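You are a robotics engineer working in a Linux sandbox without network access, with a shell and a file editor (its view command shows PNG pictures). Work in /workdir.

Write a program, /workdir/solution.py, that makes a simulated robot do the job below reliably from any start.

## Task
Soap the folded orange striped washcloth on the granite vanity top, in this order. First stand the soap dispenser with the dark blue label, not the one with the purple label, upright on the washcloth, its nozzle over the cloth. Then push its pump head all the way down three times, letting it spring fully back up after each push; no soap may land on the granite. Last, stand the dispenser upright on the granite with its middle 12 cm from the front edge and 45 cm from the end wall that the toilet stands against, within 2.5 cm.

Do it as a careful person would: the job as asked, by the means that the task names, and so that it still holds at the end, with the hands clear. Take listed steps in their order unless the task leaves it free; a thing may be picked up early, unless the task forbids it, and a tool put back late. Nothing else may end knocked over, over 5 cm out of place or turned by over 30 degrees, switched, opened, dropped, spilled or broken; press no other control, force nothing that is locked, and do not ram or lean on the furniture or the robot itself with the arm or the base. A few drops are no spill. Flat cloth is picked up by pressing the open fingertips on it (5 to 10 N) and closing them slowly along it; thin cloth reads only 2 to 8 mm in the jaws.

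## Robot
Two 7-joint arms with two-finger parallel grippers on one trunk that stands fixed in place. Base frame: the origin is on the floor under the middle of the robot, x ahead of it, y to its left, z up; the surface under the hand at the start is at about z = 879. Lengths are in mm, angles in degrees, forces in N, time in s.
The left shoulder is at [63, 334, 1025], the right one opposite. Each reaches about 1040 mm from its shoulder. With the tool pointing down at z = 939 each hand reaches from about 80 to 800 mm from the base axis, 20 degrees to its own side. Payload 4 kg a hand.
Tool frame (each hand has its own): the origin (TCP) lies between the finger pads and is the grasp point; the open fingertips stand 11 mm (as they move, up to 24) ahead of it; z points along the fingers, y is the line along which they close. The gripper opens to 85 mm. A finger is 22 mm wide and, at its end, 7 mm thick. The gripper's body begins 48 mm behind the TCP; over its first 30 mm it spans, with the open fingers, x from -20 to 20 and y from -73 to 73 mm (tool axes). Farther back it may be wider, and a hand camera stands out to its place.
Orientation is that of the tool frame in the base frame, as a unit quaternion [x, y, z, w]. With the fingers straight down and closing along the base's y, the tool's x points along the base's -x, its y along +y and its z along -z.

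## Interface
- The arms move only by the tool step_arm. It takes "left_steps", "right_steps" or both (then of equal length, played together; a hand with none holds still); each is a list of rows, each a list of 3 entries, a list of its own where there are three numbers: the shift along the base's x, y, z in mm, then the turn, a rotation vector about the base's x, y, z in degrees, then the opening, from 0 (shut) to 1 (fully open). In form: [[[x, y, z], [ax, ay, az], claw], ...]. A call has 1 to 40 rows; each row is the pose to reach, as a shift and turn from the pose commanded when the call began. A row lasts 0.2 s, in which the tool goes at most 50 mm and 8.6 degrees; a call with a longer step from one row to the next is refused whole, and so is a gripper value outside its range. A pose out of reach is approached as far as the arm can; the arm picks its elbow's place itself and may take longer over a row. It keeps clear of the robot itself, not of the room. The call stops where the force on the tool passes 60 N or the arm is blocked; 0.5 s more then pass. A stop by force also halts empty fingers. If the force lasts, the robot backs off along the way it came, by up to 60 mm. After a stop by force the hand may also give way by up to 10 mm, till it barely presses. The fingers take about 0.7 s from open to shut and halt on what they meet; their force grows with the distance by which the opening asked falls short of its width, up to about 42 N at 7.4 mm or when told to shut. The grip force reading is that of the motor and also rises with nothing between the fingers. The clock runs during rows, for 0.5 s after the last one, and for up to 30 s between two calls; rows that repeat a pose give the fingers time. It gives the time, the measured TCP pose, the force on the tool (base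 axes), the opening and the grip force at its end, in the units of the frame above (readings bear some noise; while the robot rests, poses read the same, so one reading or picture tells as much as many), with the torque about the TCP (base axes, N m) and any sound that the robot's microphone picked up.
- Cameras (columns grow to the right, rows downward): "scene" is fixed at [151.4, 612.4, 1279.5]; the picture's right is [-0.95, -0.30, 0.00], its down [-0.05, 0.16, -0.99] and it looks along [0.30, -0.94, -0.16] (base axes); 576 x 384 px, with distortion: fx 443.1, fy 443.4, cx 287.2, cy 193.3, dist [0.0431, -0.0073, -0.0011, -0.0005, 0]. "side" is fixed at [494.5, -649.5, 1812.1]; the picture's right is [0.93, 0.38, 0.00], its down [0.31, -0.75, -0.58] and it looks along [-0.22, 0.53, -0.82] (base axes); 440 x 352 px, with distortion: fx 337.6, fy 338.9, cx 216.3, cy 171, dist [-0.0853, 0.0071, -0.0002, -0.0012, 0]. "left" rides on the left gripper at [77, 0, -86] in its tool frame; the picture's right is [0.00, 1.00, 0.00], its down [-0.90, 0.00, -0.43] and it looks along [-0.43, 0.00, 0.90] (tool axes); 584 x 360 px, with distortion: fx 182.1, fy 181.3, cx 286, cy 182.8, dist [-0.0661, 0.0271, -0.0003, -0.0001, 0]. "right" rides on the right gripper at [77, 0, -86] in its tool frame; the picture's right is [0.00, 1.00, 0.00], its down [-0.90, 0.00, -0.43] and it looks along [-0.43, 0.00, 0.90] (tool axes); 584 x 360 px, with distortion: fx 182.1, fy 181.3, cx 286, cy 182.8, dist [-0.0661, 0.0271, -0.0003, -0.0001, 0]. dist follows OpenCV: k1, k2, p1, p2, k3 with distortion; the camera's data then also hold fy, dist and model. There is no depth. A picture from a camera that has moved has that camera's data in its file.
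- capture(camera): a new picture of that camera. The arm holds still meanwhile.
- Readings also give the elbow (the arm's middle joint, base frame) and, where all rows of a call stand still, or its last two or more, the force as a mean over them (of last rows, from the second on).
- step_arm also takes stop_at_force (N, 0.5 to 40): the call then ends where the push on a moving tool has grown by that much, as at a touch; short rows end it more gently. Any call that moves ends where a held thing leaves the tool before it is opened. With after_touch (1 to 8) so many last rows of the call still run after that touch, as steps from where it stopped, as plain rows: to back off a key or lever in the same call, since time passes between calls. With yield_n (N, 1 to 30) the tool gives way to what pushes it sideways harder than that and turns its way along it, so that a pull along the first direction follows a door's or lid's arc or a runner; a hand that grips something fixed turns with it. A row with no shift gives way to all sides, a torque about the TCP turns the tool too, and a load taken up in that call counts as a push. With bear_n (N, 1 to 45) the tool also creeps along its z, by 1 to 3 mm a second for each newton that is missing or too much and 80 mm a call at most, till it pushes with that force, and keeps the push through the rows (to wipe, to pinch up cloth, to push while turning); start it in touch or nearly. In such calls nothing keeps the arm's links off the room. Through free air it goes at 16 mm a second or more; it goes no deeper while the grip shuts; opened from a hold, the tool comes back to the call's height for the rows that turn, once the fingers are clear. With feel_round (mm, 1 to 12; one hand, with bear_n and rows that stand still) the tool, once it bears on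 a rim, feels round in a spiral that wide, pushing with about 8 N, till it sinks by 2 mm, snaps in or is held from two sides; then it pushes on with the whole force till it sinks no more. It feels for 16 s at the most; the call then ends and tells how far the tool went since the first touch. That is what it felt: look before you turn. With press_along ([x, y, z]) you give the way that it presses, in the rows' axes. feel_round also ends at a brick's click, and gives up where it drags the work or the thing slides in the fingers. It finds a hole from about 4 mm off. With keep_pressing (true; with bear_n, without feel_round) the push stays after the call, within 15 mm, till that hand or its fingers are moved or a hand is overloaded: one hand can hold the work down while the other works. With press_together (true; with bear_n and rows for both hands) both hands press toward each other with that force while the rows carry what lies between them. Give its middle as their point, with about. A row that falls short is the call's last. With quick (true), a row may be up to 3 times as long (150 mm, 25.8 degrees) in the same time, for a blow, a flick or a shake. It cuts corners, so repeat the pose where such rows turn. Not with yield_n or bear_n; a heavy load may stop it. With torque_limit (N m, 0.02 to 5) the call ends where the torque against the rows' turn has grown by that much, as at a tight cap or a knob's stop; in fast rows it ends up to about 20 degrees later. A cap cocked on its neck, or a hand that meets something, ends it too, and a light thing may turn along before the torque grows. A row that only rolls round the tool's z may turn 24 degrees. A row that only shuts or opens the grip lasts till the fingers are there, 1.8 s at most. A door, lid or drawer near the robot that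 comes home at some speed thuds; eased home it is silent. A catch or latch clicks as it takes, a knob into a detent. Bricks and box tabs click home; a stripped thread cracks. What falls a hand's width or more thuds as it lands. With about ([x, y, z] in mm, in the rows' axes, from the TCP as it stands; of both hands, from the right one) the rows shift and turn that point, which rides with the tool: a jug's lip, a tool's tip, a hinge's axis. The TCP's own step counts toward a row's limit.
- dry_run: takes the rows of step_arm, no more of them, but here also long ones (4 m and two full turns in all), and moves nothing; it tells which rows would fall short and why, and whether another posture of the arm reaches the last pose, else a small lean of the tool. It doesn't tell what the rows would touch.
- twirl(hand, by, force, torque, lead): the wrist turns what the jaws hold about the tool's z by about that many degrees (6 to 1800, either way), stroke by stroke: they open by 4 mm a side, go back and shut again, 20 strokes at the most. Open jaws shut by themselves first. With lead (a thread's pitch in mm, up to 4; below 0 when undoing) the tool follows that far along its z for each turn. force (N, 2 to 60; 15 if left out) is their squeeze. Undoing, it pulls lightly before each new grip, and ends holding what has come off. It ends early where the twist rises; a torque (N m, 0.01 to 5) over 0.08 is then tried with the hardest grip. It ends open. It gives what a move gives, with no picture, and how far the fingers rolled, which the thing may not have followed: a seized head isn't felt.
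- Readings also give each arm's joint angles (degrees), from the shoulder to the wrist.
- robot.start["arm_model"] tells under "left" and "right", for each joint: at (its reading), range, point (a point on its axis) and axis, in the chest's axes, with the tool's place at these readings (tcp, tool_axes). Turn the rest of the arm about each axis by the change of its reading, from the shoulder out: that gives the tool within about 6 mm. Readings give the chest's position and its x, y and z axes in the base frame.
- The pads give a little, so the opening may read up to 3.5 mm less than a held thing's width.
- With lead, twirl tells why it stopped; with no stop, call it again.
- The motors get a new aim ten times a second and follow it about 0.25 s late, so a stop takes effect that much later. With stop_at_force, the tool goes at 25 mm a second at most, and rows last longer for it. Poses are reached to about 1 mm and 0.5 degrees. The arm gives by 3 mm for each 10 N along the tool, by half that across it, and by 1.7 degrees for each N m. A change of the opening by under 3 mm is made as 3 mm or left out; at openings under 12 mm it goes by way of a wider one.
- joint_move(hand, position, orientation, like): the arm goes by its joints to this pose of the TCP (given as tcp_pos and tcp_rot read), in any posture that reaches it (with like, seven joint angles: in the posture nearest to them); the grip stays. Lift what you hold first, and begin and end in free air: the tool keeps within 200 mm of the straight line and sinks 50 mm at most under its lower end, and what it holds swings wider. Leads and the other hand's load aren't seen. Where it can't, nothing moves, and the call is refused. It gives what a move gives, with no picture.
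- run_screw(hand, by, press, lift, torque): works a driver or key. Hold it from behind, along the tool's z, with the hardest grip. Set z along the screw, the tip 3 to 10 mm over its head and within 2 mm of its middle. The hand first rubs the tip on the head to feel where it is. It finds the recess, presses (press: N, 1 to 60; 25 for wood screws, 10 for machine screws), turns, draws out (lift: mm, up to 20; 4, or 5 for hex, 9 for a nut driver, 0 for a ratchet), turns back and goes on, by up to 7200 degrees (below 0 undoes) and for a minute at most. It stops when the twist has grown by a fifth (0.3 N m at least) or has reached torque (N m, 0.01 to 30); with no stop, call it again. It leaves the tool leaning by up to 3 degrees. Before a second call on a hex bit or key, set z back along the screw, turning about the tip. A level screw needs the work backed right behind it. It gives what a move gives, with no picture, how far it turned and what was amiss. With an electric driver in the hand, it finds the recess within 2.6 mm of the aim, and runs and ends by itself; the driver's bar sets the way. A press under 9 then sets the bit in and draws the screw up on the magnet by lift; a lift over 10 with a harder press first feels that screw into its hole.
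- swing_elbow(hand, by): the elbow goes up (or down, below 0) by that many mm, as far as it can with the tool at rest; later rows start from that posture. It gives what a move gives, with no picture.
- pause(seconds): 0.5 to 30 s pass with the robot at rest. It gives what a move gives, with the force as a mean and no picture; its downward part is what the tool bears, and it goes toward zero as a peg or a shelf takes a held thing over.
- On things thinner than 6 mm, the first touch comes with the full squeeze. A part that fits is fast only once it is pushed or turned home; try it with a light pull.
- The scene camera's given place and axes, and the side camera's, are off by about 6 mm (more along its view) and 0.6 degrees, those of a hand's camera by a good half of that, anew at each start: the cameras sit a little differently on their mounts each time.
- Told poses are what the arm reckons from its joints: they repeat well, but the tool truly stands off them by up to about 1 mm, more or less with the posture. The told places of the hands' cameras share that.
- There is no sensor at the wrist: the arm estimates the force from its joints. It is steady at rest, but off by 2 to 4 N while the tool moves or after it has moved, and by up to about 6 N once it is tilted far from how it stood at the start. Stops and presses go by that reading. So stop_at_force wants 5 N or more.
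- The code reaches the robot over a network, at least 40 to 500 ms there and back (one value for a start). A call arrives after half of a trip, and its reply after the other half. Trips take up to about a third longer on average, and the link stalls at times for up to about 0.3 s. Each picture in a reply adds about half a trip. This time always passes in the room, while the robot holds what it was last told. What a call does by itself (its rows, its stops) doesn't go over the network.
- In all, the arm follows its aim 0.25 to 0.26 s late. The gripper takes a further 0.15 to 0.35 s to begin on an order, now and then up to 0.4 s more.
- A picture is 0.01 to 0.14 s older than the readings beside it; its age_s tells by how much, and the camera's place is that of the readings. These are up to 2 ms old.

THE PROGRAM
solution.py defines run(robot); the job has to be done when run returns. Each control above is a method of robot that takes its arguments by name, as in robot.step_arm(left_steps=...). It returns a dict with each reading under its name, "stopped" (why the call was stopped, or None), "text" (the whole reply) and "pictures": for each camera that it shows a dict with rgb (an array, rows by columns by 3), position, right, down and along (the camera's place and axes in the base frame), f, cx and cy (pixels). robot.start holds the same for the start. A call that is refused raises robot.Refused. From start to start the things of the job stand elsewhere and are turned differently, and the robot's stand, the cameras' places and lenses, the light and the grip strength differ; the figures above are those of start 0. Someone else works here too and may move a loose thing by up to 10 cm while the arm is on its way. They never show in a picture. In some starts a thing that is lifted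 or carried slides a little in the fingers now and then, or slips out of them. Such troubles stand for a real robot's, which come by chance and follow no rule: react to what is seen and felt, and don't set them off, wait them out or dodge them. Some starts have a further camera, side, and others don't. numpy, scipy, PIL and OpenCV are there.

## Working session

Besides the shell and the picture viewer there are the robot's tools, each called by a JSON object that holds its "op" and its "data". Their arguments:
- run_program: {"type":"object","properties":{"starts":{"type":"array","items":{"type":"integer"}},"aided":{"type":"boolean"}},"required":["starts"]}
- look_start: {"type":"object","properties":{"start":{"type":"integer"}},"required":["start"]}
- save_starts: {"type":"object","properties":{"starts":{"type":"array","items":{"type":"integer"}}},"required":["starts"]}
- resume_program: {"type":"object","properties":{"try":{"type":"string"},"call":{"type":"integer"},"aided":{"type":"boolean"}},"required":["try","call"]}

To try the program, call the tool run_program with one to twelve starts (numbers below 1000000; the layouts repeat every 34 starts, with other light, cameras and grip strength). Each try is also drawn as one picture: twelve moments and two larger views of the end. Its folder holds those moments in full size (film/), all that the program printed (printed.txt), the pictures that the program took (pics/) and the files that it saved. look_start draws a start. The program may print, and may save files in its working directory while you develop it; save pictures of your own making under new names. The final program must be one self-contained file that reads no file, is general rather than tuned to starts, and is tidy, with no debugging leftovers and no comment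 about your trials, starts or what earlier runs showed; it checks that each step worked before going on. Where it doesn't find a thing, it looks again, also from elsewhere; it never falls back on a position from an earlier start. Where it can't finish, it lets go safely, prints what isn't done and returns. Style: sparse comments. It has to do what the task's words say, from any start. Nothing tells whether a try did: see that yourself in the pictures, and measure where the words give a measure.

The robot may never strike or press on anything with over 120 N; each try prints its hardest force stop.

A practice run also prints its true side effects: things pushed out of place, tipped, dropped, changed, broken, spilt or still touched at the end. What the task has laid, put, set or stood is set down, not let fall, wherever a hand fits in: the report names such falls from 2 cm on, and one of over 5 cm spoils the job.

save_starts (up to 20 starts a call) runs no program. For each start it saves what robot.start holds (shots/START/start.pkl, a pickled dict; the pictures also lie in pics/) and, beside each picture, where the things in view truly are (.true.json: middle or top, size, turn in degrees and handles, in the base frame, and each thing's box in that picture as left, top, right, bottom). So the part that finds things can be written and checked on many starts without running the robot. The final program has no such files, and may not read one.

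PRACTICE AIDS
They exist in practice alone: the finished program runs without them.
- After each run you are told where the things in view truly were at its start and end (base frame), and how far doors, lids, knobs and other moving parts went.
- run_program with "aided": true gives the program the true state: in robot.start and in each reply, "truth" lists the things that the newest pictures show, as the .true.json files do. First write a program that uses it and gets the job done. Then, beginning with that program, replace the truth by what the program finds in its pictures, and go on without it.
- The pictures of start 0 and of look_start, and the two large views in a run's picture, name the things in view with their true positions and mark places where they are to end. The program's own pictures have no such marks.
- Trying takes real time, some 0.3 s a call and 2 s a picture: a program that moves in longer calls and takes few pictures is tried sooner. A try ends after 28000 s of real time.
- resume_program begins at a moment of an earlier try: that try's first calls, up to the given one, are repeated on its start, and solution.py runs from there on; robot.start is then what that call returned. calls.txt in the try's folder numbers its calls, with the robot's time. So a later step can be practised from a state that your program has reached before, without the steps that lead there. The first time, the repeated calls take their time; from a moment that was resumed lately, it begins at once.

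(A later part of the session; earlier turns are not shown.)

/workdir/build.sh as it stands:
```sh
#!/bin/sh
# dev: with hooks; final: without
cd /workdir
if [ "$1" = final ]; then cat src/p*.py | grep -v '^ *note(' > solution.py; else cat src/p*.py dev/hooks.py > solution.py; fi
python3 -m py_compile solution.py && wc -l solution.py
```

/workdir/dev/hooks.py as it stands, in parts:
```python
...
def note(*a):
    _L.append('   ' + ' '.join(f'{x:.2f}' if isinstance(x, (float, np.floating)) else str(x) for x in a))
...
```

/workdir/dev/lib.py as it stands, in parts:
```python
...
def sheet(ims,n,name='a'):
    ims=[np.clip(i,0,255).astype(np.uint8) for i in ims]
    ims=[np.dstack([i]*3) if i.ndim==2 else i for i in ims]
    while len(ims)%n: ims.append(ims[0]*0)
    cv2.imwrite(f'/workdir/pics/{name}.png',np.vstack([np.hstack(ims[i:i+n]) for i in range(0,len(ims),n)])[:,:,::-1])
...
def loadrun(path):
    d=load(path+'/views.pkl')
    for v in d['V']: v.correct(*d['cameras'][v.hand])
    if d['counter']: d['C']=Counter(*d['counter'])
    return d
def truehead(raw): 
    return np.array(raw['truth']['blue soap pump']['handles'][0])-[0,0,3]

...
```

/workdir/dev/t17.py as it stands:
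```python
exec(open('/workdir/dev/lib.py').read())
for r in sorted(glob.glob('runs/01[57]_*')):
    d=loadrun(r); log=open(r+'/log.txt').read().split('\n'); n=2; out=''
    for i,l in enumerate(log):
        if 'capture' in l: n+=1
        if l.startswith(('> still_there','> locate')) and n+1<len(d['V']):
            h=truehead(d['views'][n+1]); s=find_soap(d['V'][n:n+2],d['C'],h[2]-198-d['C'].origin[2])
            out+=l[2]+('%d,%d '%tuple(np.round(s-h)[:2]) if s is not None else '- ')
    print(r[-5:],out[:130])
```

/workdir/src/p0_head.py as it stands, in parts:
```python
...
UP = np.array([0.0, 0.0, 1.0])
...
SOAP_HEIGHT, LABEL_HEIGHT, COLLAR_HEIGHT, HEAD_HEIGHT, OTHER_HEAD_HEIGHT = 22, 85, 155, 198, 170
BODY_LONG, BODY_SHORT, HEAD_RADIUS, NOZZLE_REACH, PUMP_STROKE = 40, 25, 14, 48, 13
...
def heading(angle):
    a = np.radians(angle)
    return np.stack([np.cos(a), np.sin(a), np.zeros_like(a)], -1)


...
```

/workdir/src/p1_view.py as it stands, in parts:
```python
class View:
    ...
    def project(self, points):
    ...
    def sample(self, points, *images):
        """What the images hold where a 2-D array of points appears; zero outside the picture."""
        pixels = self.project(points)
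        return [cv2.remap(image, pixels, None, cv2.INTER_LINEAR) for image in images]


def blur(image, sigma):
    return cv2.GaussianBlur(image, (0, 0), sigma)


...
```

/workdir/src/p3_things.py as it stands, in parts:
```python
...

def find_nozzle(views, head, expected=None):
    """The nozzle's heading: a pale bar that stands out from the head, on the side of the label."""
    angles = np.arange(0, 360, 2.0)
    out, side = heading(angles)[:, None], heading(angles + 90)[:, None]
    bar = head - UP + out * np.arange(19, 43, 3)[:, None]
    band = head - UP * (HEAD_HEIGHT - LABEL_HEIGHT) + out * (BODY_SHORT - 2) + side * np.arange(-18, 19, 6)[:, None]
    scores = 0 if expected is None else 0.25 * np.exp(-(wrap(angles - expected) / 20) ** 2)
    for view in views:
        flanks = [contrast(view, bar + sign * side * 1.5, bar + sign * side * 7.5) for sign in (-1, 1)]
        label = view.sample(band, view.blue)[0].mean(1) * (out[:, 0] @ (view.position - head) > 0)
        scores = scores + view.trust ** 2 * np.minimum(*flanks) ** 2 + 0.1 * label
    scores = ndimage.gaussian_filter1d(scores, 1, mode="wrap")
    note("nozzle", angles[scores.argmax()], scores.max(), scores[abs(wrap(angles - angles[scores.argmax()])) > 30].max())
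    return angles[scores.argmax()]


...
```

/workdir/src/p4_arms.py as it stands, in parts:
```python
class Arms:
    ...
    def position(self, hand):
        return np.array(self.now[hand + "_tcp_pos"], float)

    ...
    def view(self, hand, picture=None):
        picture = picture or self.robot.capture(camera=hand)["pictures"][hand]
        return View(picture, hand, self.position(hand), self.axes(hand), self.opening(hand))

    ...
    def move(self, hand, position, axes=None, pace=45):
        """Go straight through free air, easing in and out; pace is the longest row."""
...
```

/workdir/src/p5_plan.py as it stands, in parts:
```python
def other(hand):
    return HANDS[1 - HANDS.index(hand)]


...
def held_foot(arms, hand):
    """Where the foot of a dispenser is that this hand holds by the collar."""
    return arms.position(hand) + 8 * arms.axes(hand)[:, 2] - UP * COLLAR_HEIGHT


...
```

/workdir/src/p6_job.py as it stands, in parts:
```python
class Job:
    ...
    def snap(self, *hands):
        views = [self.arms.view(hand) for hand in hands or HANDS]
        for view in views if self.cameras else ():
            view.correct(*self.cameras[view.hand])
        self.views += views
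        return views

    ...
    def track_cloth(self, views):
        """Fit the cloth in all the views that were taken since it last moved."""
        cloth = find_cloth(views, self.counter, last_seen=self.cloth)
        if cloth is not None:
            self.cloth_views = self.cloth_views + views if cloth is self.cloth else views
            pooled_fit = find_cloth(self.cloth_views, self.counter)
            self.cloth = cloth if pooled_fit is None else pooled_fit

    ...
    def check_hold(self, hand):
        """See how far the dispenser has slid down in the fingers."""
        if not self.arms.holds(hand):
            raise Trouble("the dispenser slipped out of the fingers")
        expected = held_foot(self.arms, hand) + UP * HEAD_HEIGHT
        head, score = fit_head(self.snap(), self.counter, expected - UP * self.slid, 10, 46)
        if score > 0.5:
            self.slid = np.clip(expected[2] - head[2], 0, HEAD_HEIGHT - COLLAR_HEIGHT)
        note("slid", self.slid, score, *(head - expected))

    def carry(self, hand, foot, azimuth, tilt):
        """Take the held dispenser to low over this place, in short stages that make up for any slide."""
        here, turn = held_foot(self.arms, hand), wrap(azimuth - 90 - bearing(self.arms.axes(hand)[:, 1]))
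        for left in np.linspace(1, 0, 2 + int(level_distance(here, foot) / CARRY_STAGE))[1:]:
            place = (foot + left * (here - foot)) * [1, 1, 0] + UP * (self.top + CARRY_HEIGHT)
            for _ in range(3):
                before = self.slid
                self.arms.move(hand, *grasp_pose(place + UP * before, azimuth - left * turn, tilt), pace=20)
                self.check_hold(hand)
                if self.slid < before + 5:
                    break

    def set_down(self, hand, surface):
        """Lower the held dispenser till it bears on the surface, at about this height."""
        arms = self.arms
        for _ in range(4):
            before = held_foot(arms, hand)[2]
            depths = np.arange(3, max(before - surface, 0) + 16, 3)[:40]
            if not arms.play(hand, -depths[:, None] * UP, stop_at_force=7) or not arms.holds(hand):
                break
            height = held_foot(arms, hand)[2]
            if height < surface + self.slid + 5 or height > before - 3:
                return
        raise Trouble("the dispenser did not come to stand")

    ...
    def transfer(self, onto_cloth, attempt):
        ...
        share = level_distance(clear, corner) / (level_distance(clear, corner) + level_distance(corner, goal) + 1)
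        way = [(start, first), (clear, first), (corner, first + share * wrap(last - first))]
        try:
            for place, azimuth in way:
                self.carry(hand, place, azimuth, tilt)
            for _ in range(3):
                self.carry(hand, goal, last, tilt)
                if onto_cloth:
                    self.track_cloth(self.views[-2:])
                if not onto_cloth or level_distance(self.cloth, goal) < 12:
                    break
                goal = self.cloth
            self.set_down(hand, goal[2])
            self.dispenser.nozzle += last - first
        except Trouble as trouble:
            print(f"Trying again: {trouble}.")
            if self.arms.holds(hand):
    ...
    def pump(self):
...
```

View /workdir/pics/a.png

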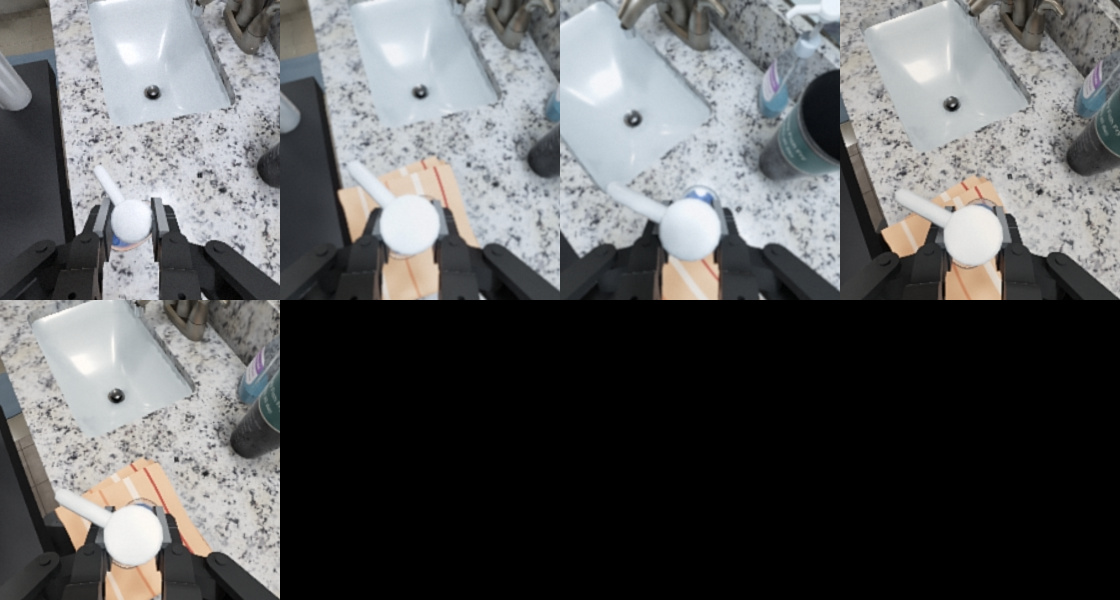

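```bash
cd /workdir && cat > dev/t16.py <<'E'
exec(open('/workdir/dev/lib.py').read())
held=[]
for r in sorted(glob.glob('runs/01[578]_*')+glob.glob('runs/019_*')):
    d=loadrun(r)
    for i,v in enumerate(d['views']):
        if 20<v['opening']<30: 
            k=i if v['hand']=='left' else i-1
            R=Rotation.from_quat(v['rot']).as_matrix()
            e=np.array(v['tcp'])+8*R[:,2]+UP*43
            held.append((r[-7:],d['V'][i],d['V'][k:k+2],truehead(d['views'][k+1]),e))
rim=heading(np.arange(0,360,15.))
off3=np.reshape(np.mgrid[-7:8,-7:8,-46:7],(3,-1)).T
def mk(r0,dr,w,rough,sig=0):
    def f(v,p,gain):
        g=np.log(np.minimum(v.rgb*gain,255).mean(2)+15)
        if sig: g=blur(g,sig)
        rings=[v.sample(p+rim*r,g)[0] for r in r0+dr*np.array([1,-1,-3,-5])]
        st=np.tanh(abs(np.diff(rings,axis=0))/w).mean(2)
        return st[0]-rough*st[1:].mean(0)
    return f
import multiprocessing as mp
def job(a):
    f=mk(*a); s_=''
    for gain in (1,1.6,0.5):
        out=[]
        for r,v,V,h,e in held:
            p=e+off3; s=f(v,p[:,None],gain); far=abs(p[:,2]-h[2])>20
            out.append([s[~far].max(),s[far].max(),p[s.argmax(),2]-h[2]])
        o=np.array(out); s_+=f"{a} {gain} true {np.sort(o[:,0])[:2]} margin {np.sort(o[:,0]-o[:,1])[:3]} z {np.percentile(o[:,2],[0,5,50,95,100])} slipcase {o[[i for i,x in enumerate(held) if (x[3]-x[4])[2]<-20]]}\n"
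    return s_
with mp.Pool(4) as P:
    for s in P.map(job,[(13.2,1,.15,1),(13.2,1,.25,1),(13.2,1,.25,.6),(13.2,.7,.15,.6),(13.2,1,.4,1),(13.2,.7,.25,1),(13.2,.7,.1,1),(13.2,1,.1,.6)]): print(s)
E
nproc; time python3 dev/t16.py
```

```text
2
(13.2, 1, 0.15, 1) 1 true [0.41 0.41] margin [0.09 0.09 0.13] z [-6.92 -3.94 -1.42  1.28  2.9 ] slipcase [[ 0.64  0.32 -6.92]]
(13.2, 1, 0.15, 1) 1.6 true [0.29 0.38] margin [-0.38 -0.22 -0.21] z [-39.71 -36.35   2.14   5.85   8.23] slipcase [[ 0.56  0.33 -0.92]]
(13.2, 1, 0.15, 1) 0.5 true [0.41 0.42] margin [0.09 0.1  0.13] z [-6.15 -3.94 -1.28  1.39  2.9 ] slipcase [[ 0.64  0.32 -5.92]]

(13.2, 1, 0.25, 1) 1 true [0.43 0.45] margin [0.02 0.05 0.07] z [-5.92 -2.63 -0.35  2.08  4.22] slipcase [[ 0.62  0.3  -5.92]]
(13.2, 1, 0.25, 1) 1.6 true [0.25 0.3 ] margin [-0.42 -0.3  -0.3 ] z [-39.5  -35.79   2.37   6.46   8.23] slipcase [[ 0.52  0.31 -0.92]]
(13.2, 1, 0.25, 1) 0.5 true [0.44 0.45] margin [0.01 0.04 0.05] z [-4.92 -2.63 -0.3   2.08  4.22] slipcase [[ 0.61  0.29 -4.92]]

(13.2, 1, 0.25, 0.6) 1 true [0.55 0.56] margin [-0.02 -0.    0.  ] z [-37.16  -2.63  -0.14   2.44   5.06] slipcase [[ 0.66  0.43 -3.92]]
(13.2, 1, 0.25, 0.6) 1.6 true [0.3  0.35] margin [-0.38 -0.32 -0.3 ] z [-38.71 -35.49   2.56   6.97   9.23] slipcase [[0.52 0.41 0.08]]
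(13.2, 1, 0.25, 0.6) 0.5 true [0.55 0.55] margin [-0.03 -0.01 -0.01] z [-37.16  -2.81   0.06   2.52   4.22] slipcase [[ 0.65  0.42 -3.92]]

(13.2, 0.7, 0.15, 0.6) 1 true [0.55 0.57] margin [0.01 0.01 0.01] z [-6.92 -2.08 -0.34  1.86  3.16] slipcase [[ 0.63  0.48 -6.92]]
(13.2, 0.7, 0.15, 0.6) 1.6 true [0.3  0.36] margin [-0.39 -0.29 -0.29] z [-39.5  -36.57   2.46   6.29  10.56] slipcase [[0.48 0.45 0.08]]
(13.2, 0.7, 0.15, 0.6) 0.5 true [0.54 0.57] margin [-0.01  0.    0.01] z [-36.61  -2.08  -0.28   1.86   3.16] slipcase [[ 0.62  0.47 -5.92]]

(13.2, 1, 0.4, 1) 1 true [0.45 0.48] margin [-0.09 -0.07 -0.06] z [-38.37 -35.33   0.18   2.15   4.22] slipcase [[ 0.56  0.26 -3.92]]
(13.2, 1, 0.4, 1) 1.6 true [0.19 0.22] margin [-0.44 -0.35 -0.35] z [-37.16 -35.5    3.1    6.97   9.64] slipcase [[0.46 0.28 0.08]]
(13.2, 1, 0.4, 1) 0.5 true [0.44 0.47] margin [-0.09 -0.07 -0.06] z [-37.19 -35.47   0.35   2.29   4.22] slipcase [[ 0.54  0.25 -3.92]]

(13.2, 0.7, 0.25, 1) 1 true [0.45 0.47] margin [-0.05 -0.05 -0.03] z [-39.71 -37.38   0.09   1.84   3.9 ] slipcase [[ 0.52  0.3  -5.92]]
(13.2, 0.7, 0.25, 1) 1.6 true [0.2  0.25] margin [-0.43 -0.31 -0.3 ] z [-39.5  -37.07   2.47   5.77   8.23] slipcase [[ 0.45  0.34 -1.92]]
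(13.2, 0.7, 0.25, 1) 0.5 true [0.45 0.46] margin [-0.05 -0.05 -0.04] z [-39.71 -37.38   0.18   2.07   3.9 ] slipcase [[ 0.51  0.29 -5.92]]

(13.2, 0.7, 0.1, 1) 1 true [0.37 0.41] margin [0.05 0.11 0.12] z [-6.92 -3.96 -1.45  0.65  3.16] slipcase [[ 0.55  0.34 -6.92]]
(13.2, 0.7, 0.1, 1) 1.6 true [0.27 0.38] margin [-0.38 -0.2  -0.15] z [-40.37 -37.31   2.07   5.37   7.9 ] slipcase [[ 0.49  0.38 -2.92]]
(13.2, 0.7, 0.1, 1) 0.5 true [0.38 0.42] margin [0.06 0.1  0.11] z [-6.92 -3.96 -1.44  0.65  3.16] slipcase [[ 0.56  0.34 -6.92]]

(13.2, 1, 0.1, 0.6) 1 true [0.58 0.6 ] margin [0.09 0.11 0.12] z [-6.92 -4.82 -1.63  1.87  3.35] slipcase [[ 0.73  0.5  -6.92]]
(13.2, 1, 0.1, 0.6) 1.6 true [0.38 0.44] margin [-0.31 -0.23 -0.21] z [-39.71 -37.16   2.14   6.62   9.35] slipcase [[ 0.58  0.45 -0.92]]
(13.2, 1, 0.1, 0.6) 0.5 true [0.58 0.6 ] margin [0.1  0.13 0.13] z [-6.92 -4.26 -1.54  1.73  2.86] slipcase [[ 0.73  0.5  -6.92]]

real	1m56.766s
user	3m29.983s
sys	0m3.273s
```

```bash
cd /workdir && sed -i 's/np.mgrid\[-7:8,-7:8,-46:7\]/np.mgrid[-3:4,-3:4,-46:7]/; s/P.map(job,\[.*\]): print/P.map(job,[(13.2,1,.15,1),(13.2,1,.1,.6),(13.2,1,.15,.6),(13.2,1.3,.15,.6),(13.2,1,.15,0),(13.2,1,.25,.6)]): print/; s/mp.Pool(4)/mp.Pool(2)/' dev/t16.py && time python3 dev/t16.py
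```

```text
(13.2, 1, 0.15, 1) 1 true [0.4  0.41] margin [0.14 0.14 0.16] z [-6.92 -3.59 -1.14  1.28  2.9 ] slipcase [[ 0.64  0.32 -6.92]]
(13.2, 1, 0.15, 1) 1.6 true [0.29 0.33] margin [-0.38 -0.3  -0.22] z [-38.71 -36.21   2.14   5.85   8.23] slipcase [[ 0.56  0.33 -0.92]]
(13.2, 1, 0.15, 1) 0.5 true [0.41 0.41] margin [0.13 0.13 0.14] z [-5.92 -3.59 -0.94  1.39  2.9 ] slipcase [[ 0.64  0.32 -5.92]]

(13.2, 1, 0.1, 0.6) 1 true [0.56 0.6 ] margin [0.11 0.11 0.11] z [-6.92 -4.26 -1.25  2.11  5.06] slipcase [[ 0.73  0.5  -6.92]]
(13.2, 1, 0.1, 0.6) 1.6 true [0.38 0.41] margin [-0.31 -0.24 -0.24] z [-38.3  -36.27   2.17   6.2    9.35] slipcase [[ 0.58  0.45 -0.92]]
(13.2, 1, 0.1, 0.6) 0.5 true [0.56 0.6 ] margin [0.1  0.11 0.13] z [-6.92 -4.   -1.23  1.87  5.06] slipcase [[ 0.73  0.5  -6.92]]

(13.2, 1, 0.15, 0.6) 1 true [0.58 0.59] margin [0.07 0.09 0.09] z [-5.92 -3.33 -0.61  2.21  5.06] slipcase [[ 0.71  0.48 -5.92]]
(13.2, 1, 0.15, 0.6) 1.6 true [0.35 0.39] margin [-0.35 -0.31 -0.26] z [-38.71 -35.88   2.37   6.06   8.23] slipcase [[ 0.56  0.44 -0.92]]
(13.2, 1, 0.15, 0.6) 0.5 true [0.58 0.58] margin [0.07 0.08 0.09] z [-5.92 -3.12 -0.6   2.21  5.06] slipcase [[ 0.71  0.48 -5.92]]

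(13.2, 1.3, 0.15, 0.6) 1 true [0.56 0.58] margin [0.1  0.15 0.15] z [-6.35 -4.84 -1.24  2.06  5.16] slipcase [[ 0.74  0.49 -5.92]]
(13.2, 1.3, 0.15, 0.6) 1.6 true [0.35 0.41] margin [-0.32 -0.27 -0.27] z [-38.3  -35.42   2.26   6.54  13.56] slipcase [[ 0.57  0.46 -1.92]]
(13.2, 1.3, 0.15, 0.6) 0.5 true [0.56 0.58] margin [0.12 0.13 0.14] z [-6.35 -4.79 -1.05  2.31  5.16] slipcase [[ 0.73  0.48 -5.92]]

(13.2, 1, 0.15, 0) 1 true [0.65 0.65] margin [-0.02 -0.01 -0.01] z [-34.71  -2.59   0.72   4.75   7.58] slipcase [[ 0.84  0.75 -0.92]]
(13.2, 1, 0.15, 0) 1.6 true [0.45 0.46] margin [-0.28 -0.25 -0.23] z [-36.61 -33.49   4.38   9.84  14.08] slipcase [[ 0.63  0.61 14.08]]
(13.2, 1, 0.15, 0) 0.5 true [0.64 0.64] margin [-0.02 -0.02 -0.02] z [-34.71  -2.59   0.58   3.71   6.65] slipcase [[ 0.83  0.73 -0.92]]

(13.2, 1, 0.25, 0.6) 1 true [0.55 0.56] margin [-0.02 -0.    0.  ] z [-37.16  -2.63  -0.02   2.44   5.06] slipcase [[ 0.66  0.43 -3.92]]
(13.2, 1, 0.25, 0.6) 1.6 true [0.29 0.32] margin [-0.4  -0.39 -0.33] z [-38.71 -35.49   2.56   6.97   9.23] slipcase [[0.52 0.41 0.08]]
(13.2, 1, 0.25, 0.6) 0.5 true [0.55 0.55] margin [-0.03 -0.01 -0.01] z [-37.16  -2.93   0.11   2.52   4.22] slipcase [[ 0.65  0.42 -3.92]]

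real	0m35.421s
user	0m50.115s
sys	0m2.650s
```

```bash
cd /workdir && sed '/^import multiprocessing/,$d' dev/t16.py > dev/t17.py && cat >> dev/t17.py <<'E'
f=mk(13.2,1.2,.15,1); ims=[]
for r,v,V,h,e in held:
    p=e+off3; s=f(v,p[:,None],1.6); z=p[s.argmax(),2]-h[2]
    if abs(z)>10:
        print(r,z.round(),s.max().round(2),v.trust.round(2),end='; ')
        im=np.minimum(v.rgb*1.6,255).astype(np.uint8).copy()
        for c,col in ((h,(0,255,0)),(p[s.argmax()],(255,0,0))): cv2.polylines(im,[v.project(c+rim*13.2).astype(np.int32)],True,col)
        ims.append(im[40:300,150:430])
sheet(ims[::2][:8],4)
E
python3 dev/t17.py; grep -h '^   top' runs/01[578]_*/log.txt | grep -o '\], [01]\.[0-9]*\|float64([0-9.]*)' | sort | uniq -c | head -20
```

```text
start71 -37.0 0.64 0.98; tart105 -38.0 0.57 1.0; tart139 -36.0 0.67 1.0; tart139 -36.0 0.55 1.0; tart139 -37.0 0.5 1.0; tart139 -36.0 0.52 1.0; tart139 -38.0 0.55 1.0; tart139 -34.0 0.6 1.0; tart139 -34.0 0.59 1.0;       1 float64(0.005989517129697308)
      1 float64(0.007616010076758471)
      1 float64(0.008978686187711712)
      1 float64(0.0170285361636749)
      1 float64(0.017414304249462553)
      1 float64(0.023655978496364773)
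      1 float64(0.02936257837338274)
      1 float64(0.031875579781895126)
      1 float64(0.036361545970495464)
      1 float64(0.03657553923408676)
      1 float64(0.03712591121803601)
      1 float64(0.045768087161252136)
      1 float64(0.04981287444625766)
      1 float64(0.057609619805172985)
      1 float64(0.062107665562178276)
      1 float64(0.06976801867678156)
      1 float64(0.0843656684238549)
      1 float64(0.1009613352419152)
      1 float64(0.1476849726250045)
      1 float64(0.1504768181862904)
```

View /workdir/pics/a.png

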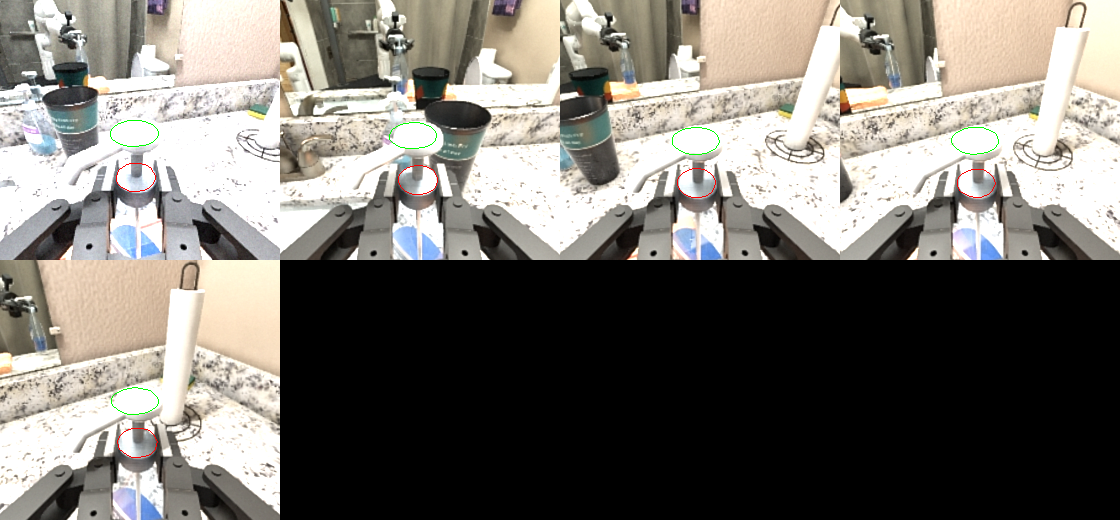

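```bash
cd /workdir && sed -i 's/def mk(r0,dr,w,rough,sig=0)/def mk(r0,dr,w,rough,br=0,sig=0)/; s/return st\[0\]-rough\*st\[1:\].mean(0)/return st[0]-rough*st[1:].mean(0)+br*(np.mean(rings[1:],axis=(0,2))-5.5)/; s/np.mgrid\[-3:4,-3:4,/np.mgrid[-4:5,-4:5,/; s/P.map(job,\[.*\]): print/P.map(job,[(13.2,1.2,.15,1,.5),(13.2,1.2,.15,1,1),(13.2,1.2,.15,1,1.5),(13.2,1.2,.1,1,1)]): print/' dev/t16.py && time python3 dev/t16.py
```

```text
(13.2, 1.2, 0.15, 1, 0.5) 1 true [0.2  0.21] margin [0.12 0.12 0.12] z [-7.15 -4.92 -1.63  1.07  5.16] slipcase [[ 0.67  0.24 -6.92]]
(13.2, 1.2, 0.15, 1, 0.5) 1.6 true [0.33 0.43] margin [-0.31 -0.05 -0.04] z [-38.19  -3.74   2.17   5.76   7.64] slipcase [[0.62 0.37 0.08]]
(13.2, 1.2, 0.15, 1, 0.5) 0.5 true [-0.08 -0.08] margin [0.14 0.14 0.14] z [-6.92 -4.81 -1.54  1.07  5.16] slipcase [[ 0.35 -0.07 -6.92]]

(13.2, 1.2, 0.15, 1, 1) 1 true [-0.08 -0.04] margin [0.1  0.1  0.11] z [-7.15 -4.92 -1.75  0.99  5.16] slipcase [[ 0.67  0.17 -6.92]]
(13.2, 1.2, 0.15, 1, 1) 1.6 true [0.36 0.37] margin [-0.28  0.    0.03] z [-34.59  -2.84   2.25   5.76   7.64] slipcase [[0.67 0.37 0.08]]
(13.2, 1.2, 0.15, 1, 1) 0.5 true [-0.65 -0.63] margin [0.12 0.13 0.13] z [-6.92 -4.81 -1.55  1.07  5.16] slipcase [[ 0.03 -0.46 -6.92]]

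(13.2, 1.2, 0.15, 1, 1.5) 1 true [-0.35 -0.3 ] margin [-0.01  0.02  0.07] z [-33.38  -4.95  -1.75   0.99   5.16] slipcase [[ 0.67  0.1  -6.92]]
(13.2, 1.2, 0.15, 1, 1.5) 1.6 true [0.3 0.3] margin [-0.25 -0.06 -0.04] z [-34.59  -3.05   2.25   5.69   7.9 ] slipcase [[0.71 0.38 0.08]]
(13.2, 1.2, 0.15, 1, 1.5) 0.5 true [-1.22 -1.19] margin [0.03 0.06 0.09] z [-7.15 -4.92 -1.65  1.07  5.16] slipcase [[-0.28 -0.84 -6.92]]

(13.2, 1.2, 0.1, 1, 1) 1 true [-0.19 -0.1 ] margin [0.   0.02 0.02] z [-7.46 -6.12 -2.53  1.14  5.16] slipcase [[ 0.67  0.17 -6.92]]
(13.2, 1.2, 0.1, 1, 1) 1.6 true [0.3  0.32] margin [-0.21 -0.07 -0.02] z [-36.59  -3.96   2.09   5.46   7.9 ] slipcase [[ 0.69  0.38 -1.92]]
(13.2, 1.2, 0.1, 1, 1) 0.5 true [-0.75 -0.68] margin [0.02 0.04 0.06] z [-7.46 -5.9  -2.23  1.07  5.16] slipcase [[ 0.04 -0.45 -6.92]]

real	0m35.687s
user	0m51.077s
sys	0m2.771s
```

```bash
cd /workdir && python3 - <<'E'
import re
p='src/p3_things.py'; s=open(p).read()
s=s.replace('''def find_nozzle(views, head, expected=None):''','''def find_slide(view, head):
    """How far under this place the held head shows: a smooth pale disc, though maybe in the hand's shadow."""
    offsets = np.reshape(np.mgrid[-4:5, -4:5, -43:1], (3, -1)).T
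    rim, shade = heading(np.arange(0, 360, 15.0)), np.log(view.grey + 15)
    rings = np.array([view.sample(head + offsets[:, None] + rim * radius, shade)[0]
                      for radius in HEAD_RADIUS + 0.4 - 2.4 * np.arange(4)])
    steps = np.tanh(abs(np.diff(rings, axis=0)) / 0.15).mean(2)
    scores = steps[0] - steps[1:].mean(0) + 0.7 * rings[1:].mean((0, 2))
    note("slid", -offsets[scores.argmax(), 2], (steps[0] - steps[1:].mean(0))[scores.argmax()], *offsets[scores.argmax()])
    return -offsets[scores.argmax(), 2]


def find_nozzle(views, head, expected=None):''')
open(p,'w').write(s)
p='src/p6_job.py'; s=open(p).read()
a=s.index('        expected = held_foot(self.arms, hand) + UP * HEAD_HEIGHT'); b=s.index('    def carry(')
s=s[:a]+'''        self.slid = find_slide(self.arms_view(hand), held_foot(self.arms, hand) + UP * HEAD_HEIGHT)

'''+s[b:]
s=s.replace('self.arms_view(hand)','self.snap(hand)[0]')
s=s.replace('''                    self.track_cloth(self.views[-2:])''','''                    self.track_cloth(self.views[-1:] + self.snap(other(hand)))''')
s=s.replace('''        arms = self.arms
        for _ in range(4):
            before = held_foot(arms, hand)[2]
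''','''        arms = self.arms
        if self.slid > 20:
            # It hangs by its head now, so bearing down would work the pump.
            arms.move(hand, arms.position(hand) - UP * (held_foot(arms, hand)[2] - self.slid - surface), pace=4)
            return
        for _ in range(4):
            before = held_foot(arms, hand)[2]
''')
open(p,'w').write(s)
E
./build.sh; grep -nE 'stroke|PUMP|moved|released|ERR' runs/018_start139/log.txt | cut -c1-190
```

```text
1091 solution.py
38:   ERR head 0.45 -2.35 1.27 nozzle 0.00 cloth 1.67 3.13
56:   ERR head 0.98 -1.63 1.34 nozzle 2.00 cloth 0.63 3.44
112:   released [783.0, 49.0, 979.0] -111.00 0
122:   ERR head 1.26 -1.20 2.25 nozzle 3.00 cloth 0.88 3.39
136:   ERR head 1.26 -1.20 2.25 nozzle 3.00 cloth 0.88 3.39
137:> stroke ['left', -22.0, 40] 
141:70 step_arm left t=95.0 p=[777.0, 50.6, 1117.1] F=[-0.3, 0.4, 6.9] o=0.0/28.6 q=[26, 37, 10, 55, -10, 48, 6]  PUMP 1.7
142:71 step_arm left t=96.5 p=[776.7, 50.3, 1114.1] F=[0.3, 0.0, 10.4] o=0.0/29.3 q=[26, 37, 10, 56, -10, 46, 6]  PUMP 3.6
143:72 step_arm left t=98.0 p=[777.1, 50.4, 1111.3] F=[0.2, 1.0, 13.5] o=0.0/29.2 q=[26, 37, 10, 57, -10, 45, 6]  PUMP 5.6
144:73 step_arm left t=99.6 p=[777.6, 50.3, 1108.4] F=[0.7, 0.8, 17.0] o=0.0/28.5 q=[26, 36, 10, 58, -10, 44, 6]  PUMP 7.6
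145:74 step_arm left t=101.1 p=[777.7, 49.9, 1105.8] F=[1.1, 1.1, 20.7] o=0.0/28.7 q=[26, 36, 10, 59, -10, 43, 6]  PUMP 9.9
146:75 step_arm left t=102.6 p=[778.9, 49.9, 1103.2] F=[-0.2, -0.3, 23.5] o=0.0/29.3 q=[26, 36, 9, 60, -10, 42, 6]  PUMP 11.6
147:76 step_arm left t=104.2 p=[778.8, 50.4, 1101.6] F=[-0.3, -0.4, 28.8] o=0.0/29.2 q=[26, 36, 9, 61, -10, 40, 7]  PUMP 13.0
148:77 step_arm left t=106.7 p=[782.5, 49.0, 1112.7] F=[-1.5, 0.4, 12.1] o=0.0/28.9 q=[25, 35, 9, 64, -10, 36, 7] the force on the tool changed by as much PUMP 3.9
149:   stroke 19.77 True [0.0, 7.2, 10.7, 13.9, 16.9, 19.7, 22.6, 25.2, 27.8, 29.4] [0.0, 0.0, 4.0, 7.0, 11.0, 14.0, 18.0, 21.0, 24.0, 29.0]
150:78 step_arm left t=109.4 p=[781.6, 49.0, 1169.4] F=[-1.3, -0.4, -0.4] o=0.0/29.9 q=[25, 35, 9, 52, -9, 48, 5]  PUMP -0.0
159:   ERR head -0.74 -0.20 2.25 nozzle 3.00 cloth 0.88 3.39
160:> stroke ['left', -22.0, 40] 
163:85 step_arm left t=118.0 p=[776.1, 50.3, 1119.7] F=[0.0, -1.0, 4.6] o=0.0/29.1 q=[25, 37, 9, 54, -9, 49, 5]  PUMP 0.4
164:86 step_arm left t=119.5 p=[776.4, 50.3, 1117.0] F=[-0.3, -1.7, 7.3] o=0.0/29.0 q=[25, 37, 9, 55, -9, 48, 5]  PUMP 1.8
165:87 step_arm left t=121.0 p=[777.0, 50.0, 1113.8] F=[0.1, -1.6, 10.6] o=0.0/28.6 q=[25, 37, 9, 56, -9, 47, 5]  PUMP 3.6
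166:88 step_arm left t=122.5 p=[776.6, 50.1, 1110.9] F=[0.0, -1.6, 13.8] o=0.0/28.8 q=[25, 37, 9, 57, -9, 46, 5]  PUMP 5.9
167:89 step_arm left t=124.1 p=[777.2, 49.6, 1108.1] F=[0.7, -1.1, 17.6] o=0.0/29.5 q=[25, 37, 9, 58, -9, 44, 6]  PUMP 8.0
168:90 step_arm left t=125.6 p=[777.2, 49.3, 1105.9] F=[0.8, -0.7, 20.4] o=0.0/28.6 q=[25, 36, 9, 59, -9, 43, 6]  PUMP 9.8
169:91 step_arm left t=127.1 p=[777.7, 49.4, 1103.2] F=[0.3, -0.2, 23.9] o=0.0/28.8 q=[25, 36, 8, 60, -9, 42, 6]  PUMP 11.8
170:92 step_arm left t=128.6 p=[778.6, 48.6, 1101.4] F=[0.4, -0.7, 28.1] o=0.0/29.0 q=[25, 36, 8, 60, -9, 41, 6]  PUMP 13.0
171:93 step_arm left t=131.1 p=[781.2, 48.3, 1112.8] F=[-0.4, 0.5, 10.1] o=0.0/29.2 q=[25, 35, 8, 63, -9, 36, 6] the force on the tool changed by as much PUMP 3.7
172:   stroke 20.06 True [0.0, 7.4, 11.3, 14.0, 17.2, 20.1, 22.9, 25.1, 27.8, 29.6] [0.0, 0.0, 4.0, 7.0, 10.0, 14.0, 17.0, 20.0, 24.0, 28.0]
173:94 step_arm left t=133.8 p=[781.8, 49.3, 1169.1] F=[-0.6, 0.3, -0.7] o=0.0/30.0 q=[25, 35, 8, 52, -8, 49, 5]  PUMP -0.0
174:!! moved blue soap bottle [-5.0, 2.0, 5.0] yaw -111.0>-111.0 tilt 0
183:   ERR head 2.26 -3.20 2.25 nozzle 3.00 cloth 0.88 3.39
184:> stroke ['left', -22.0, 40] 
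188:102 step_arm left t=143.9 p=[776.3, 50.2, 1116.9] F=[-0.1, -1.5, 8.6] o=0.0/29.6 q=[24, 37, 8, 54, -8, 49, 5]  PUMP 1.8
189:103 step_arm left t=145.4 p=[776.1, 50.1, 1113.6] F=[0.7, -1.1, 11.8] o=0.0/28.4 q=[25, 37, 8, 55, -8, 47, 5]  PUMP 4.0
190:104 step_arm left t=146.9 p=[776.4, 49.7, 1111.0] F=[-0.3, -1.9, 14.7] o=0.0/29.0 q=[25, 37, 8, 56, -8, 46, 5]  PUMP 5.7
191:105 step_arm left t=148.5 p=[777.2, 49.8, 1108.4] F=[-0.1, -1.3, 17.7] o=0.0/28.7 q=[24, 37, 8, 57, -8, 45, 5]  PUMP 7.7
192:106 step_arm left t=150.0 p=[777.7, 49.6, 1105.7] F=[0.3, -1.1, 21.3] o=0.0/28.5 q=[24, 37, 8, 58, -8, 44, 5]  PUMP 9.8
193:107 step_arm left t=151.5 p=[777.7, 49.6, 1103.1] F=[0.0, -0.9, 24.8] o=0.0/28.7 q=[24, 36, 7, 59, -8, 42, 6]  PUMP 11.9
194:108 step_arm left t=153.0 p=[778.9, 49.1, 1101.6] F=[-0.7, -0.1, 27.9] o=0.0/29.2 q=[24, 36, 7, 60, -8, 41, 6]  PUMP 13.0
195:109 step_arm left t=155.6 p=[782.5, 48.4, 1112.1] F=[0.4, -1.2, 11.5] o=0.0/29.2 q=[24, 35, 7, 63, -8, 37, 6] the force on the tool changed by as much PUMP 4.3
196:   stroke 19.75 True [0.0, 7.4, 10.9, 14.0, 17.3, 19.9, 22.5, 25.2, 27.8, 29.3] [0.0, 0.0, 4.0, 7.0, 10.0, 13.0, 16.0, 20.0, 23.0, 26.0]
197:110 step_arm left t=158.3 p=[781.3, 48.5, 1170.1] F=[0.4, 0.8, 0.0] o=0.0/29.1 q=[24, 35, 7, 51, -8, 50, 4]  PUMP -0.0
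215:   ERR head -0.33 -1.62 3.00 nozzle -1.00 cloth 1.54 2.64
275:   released [956.0, -108.0, 961.0] -125.00 0
285:   ERR head -0.26 -2.42 1.93 nozzle 1.00 cloth 1.78 2.62
```

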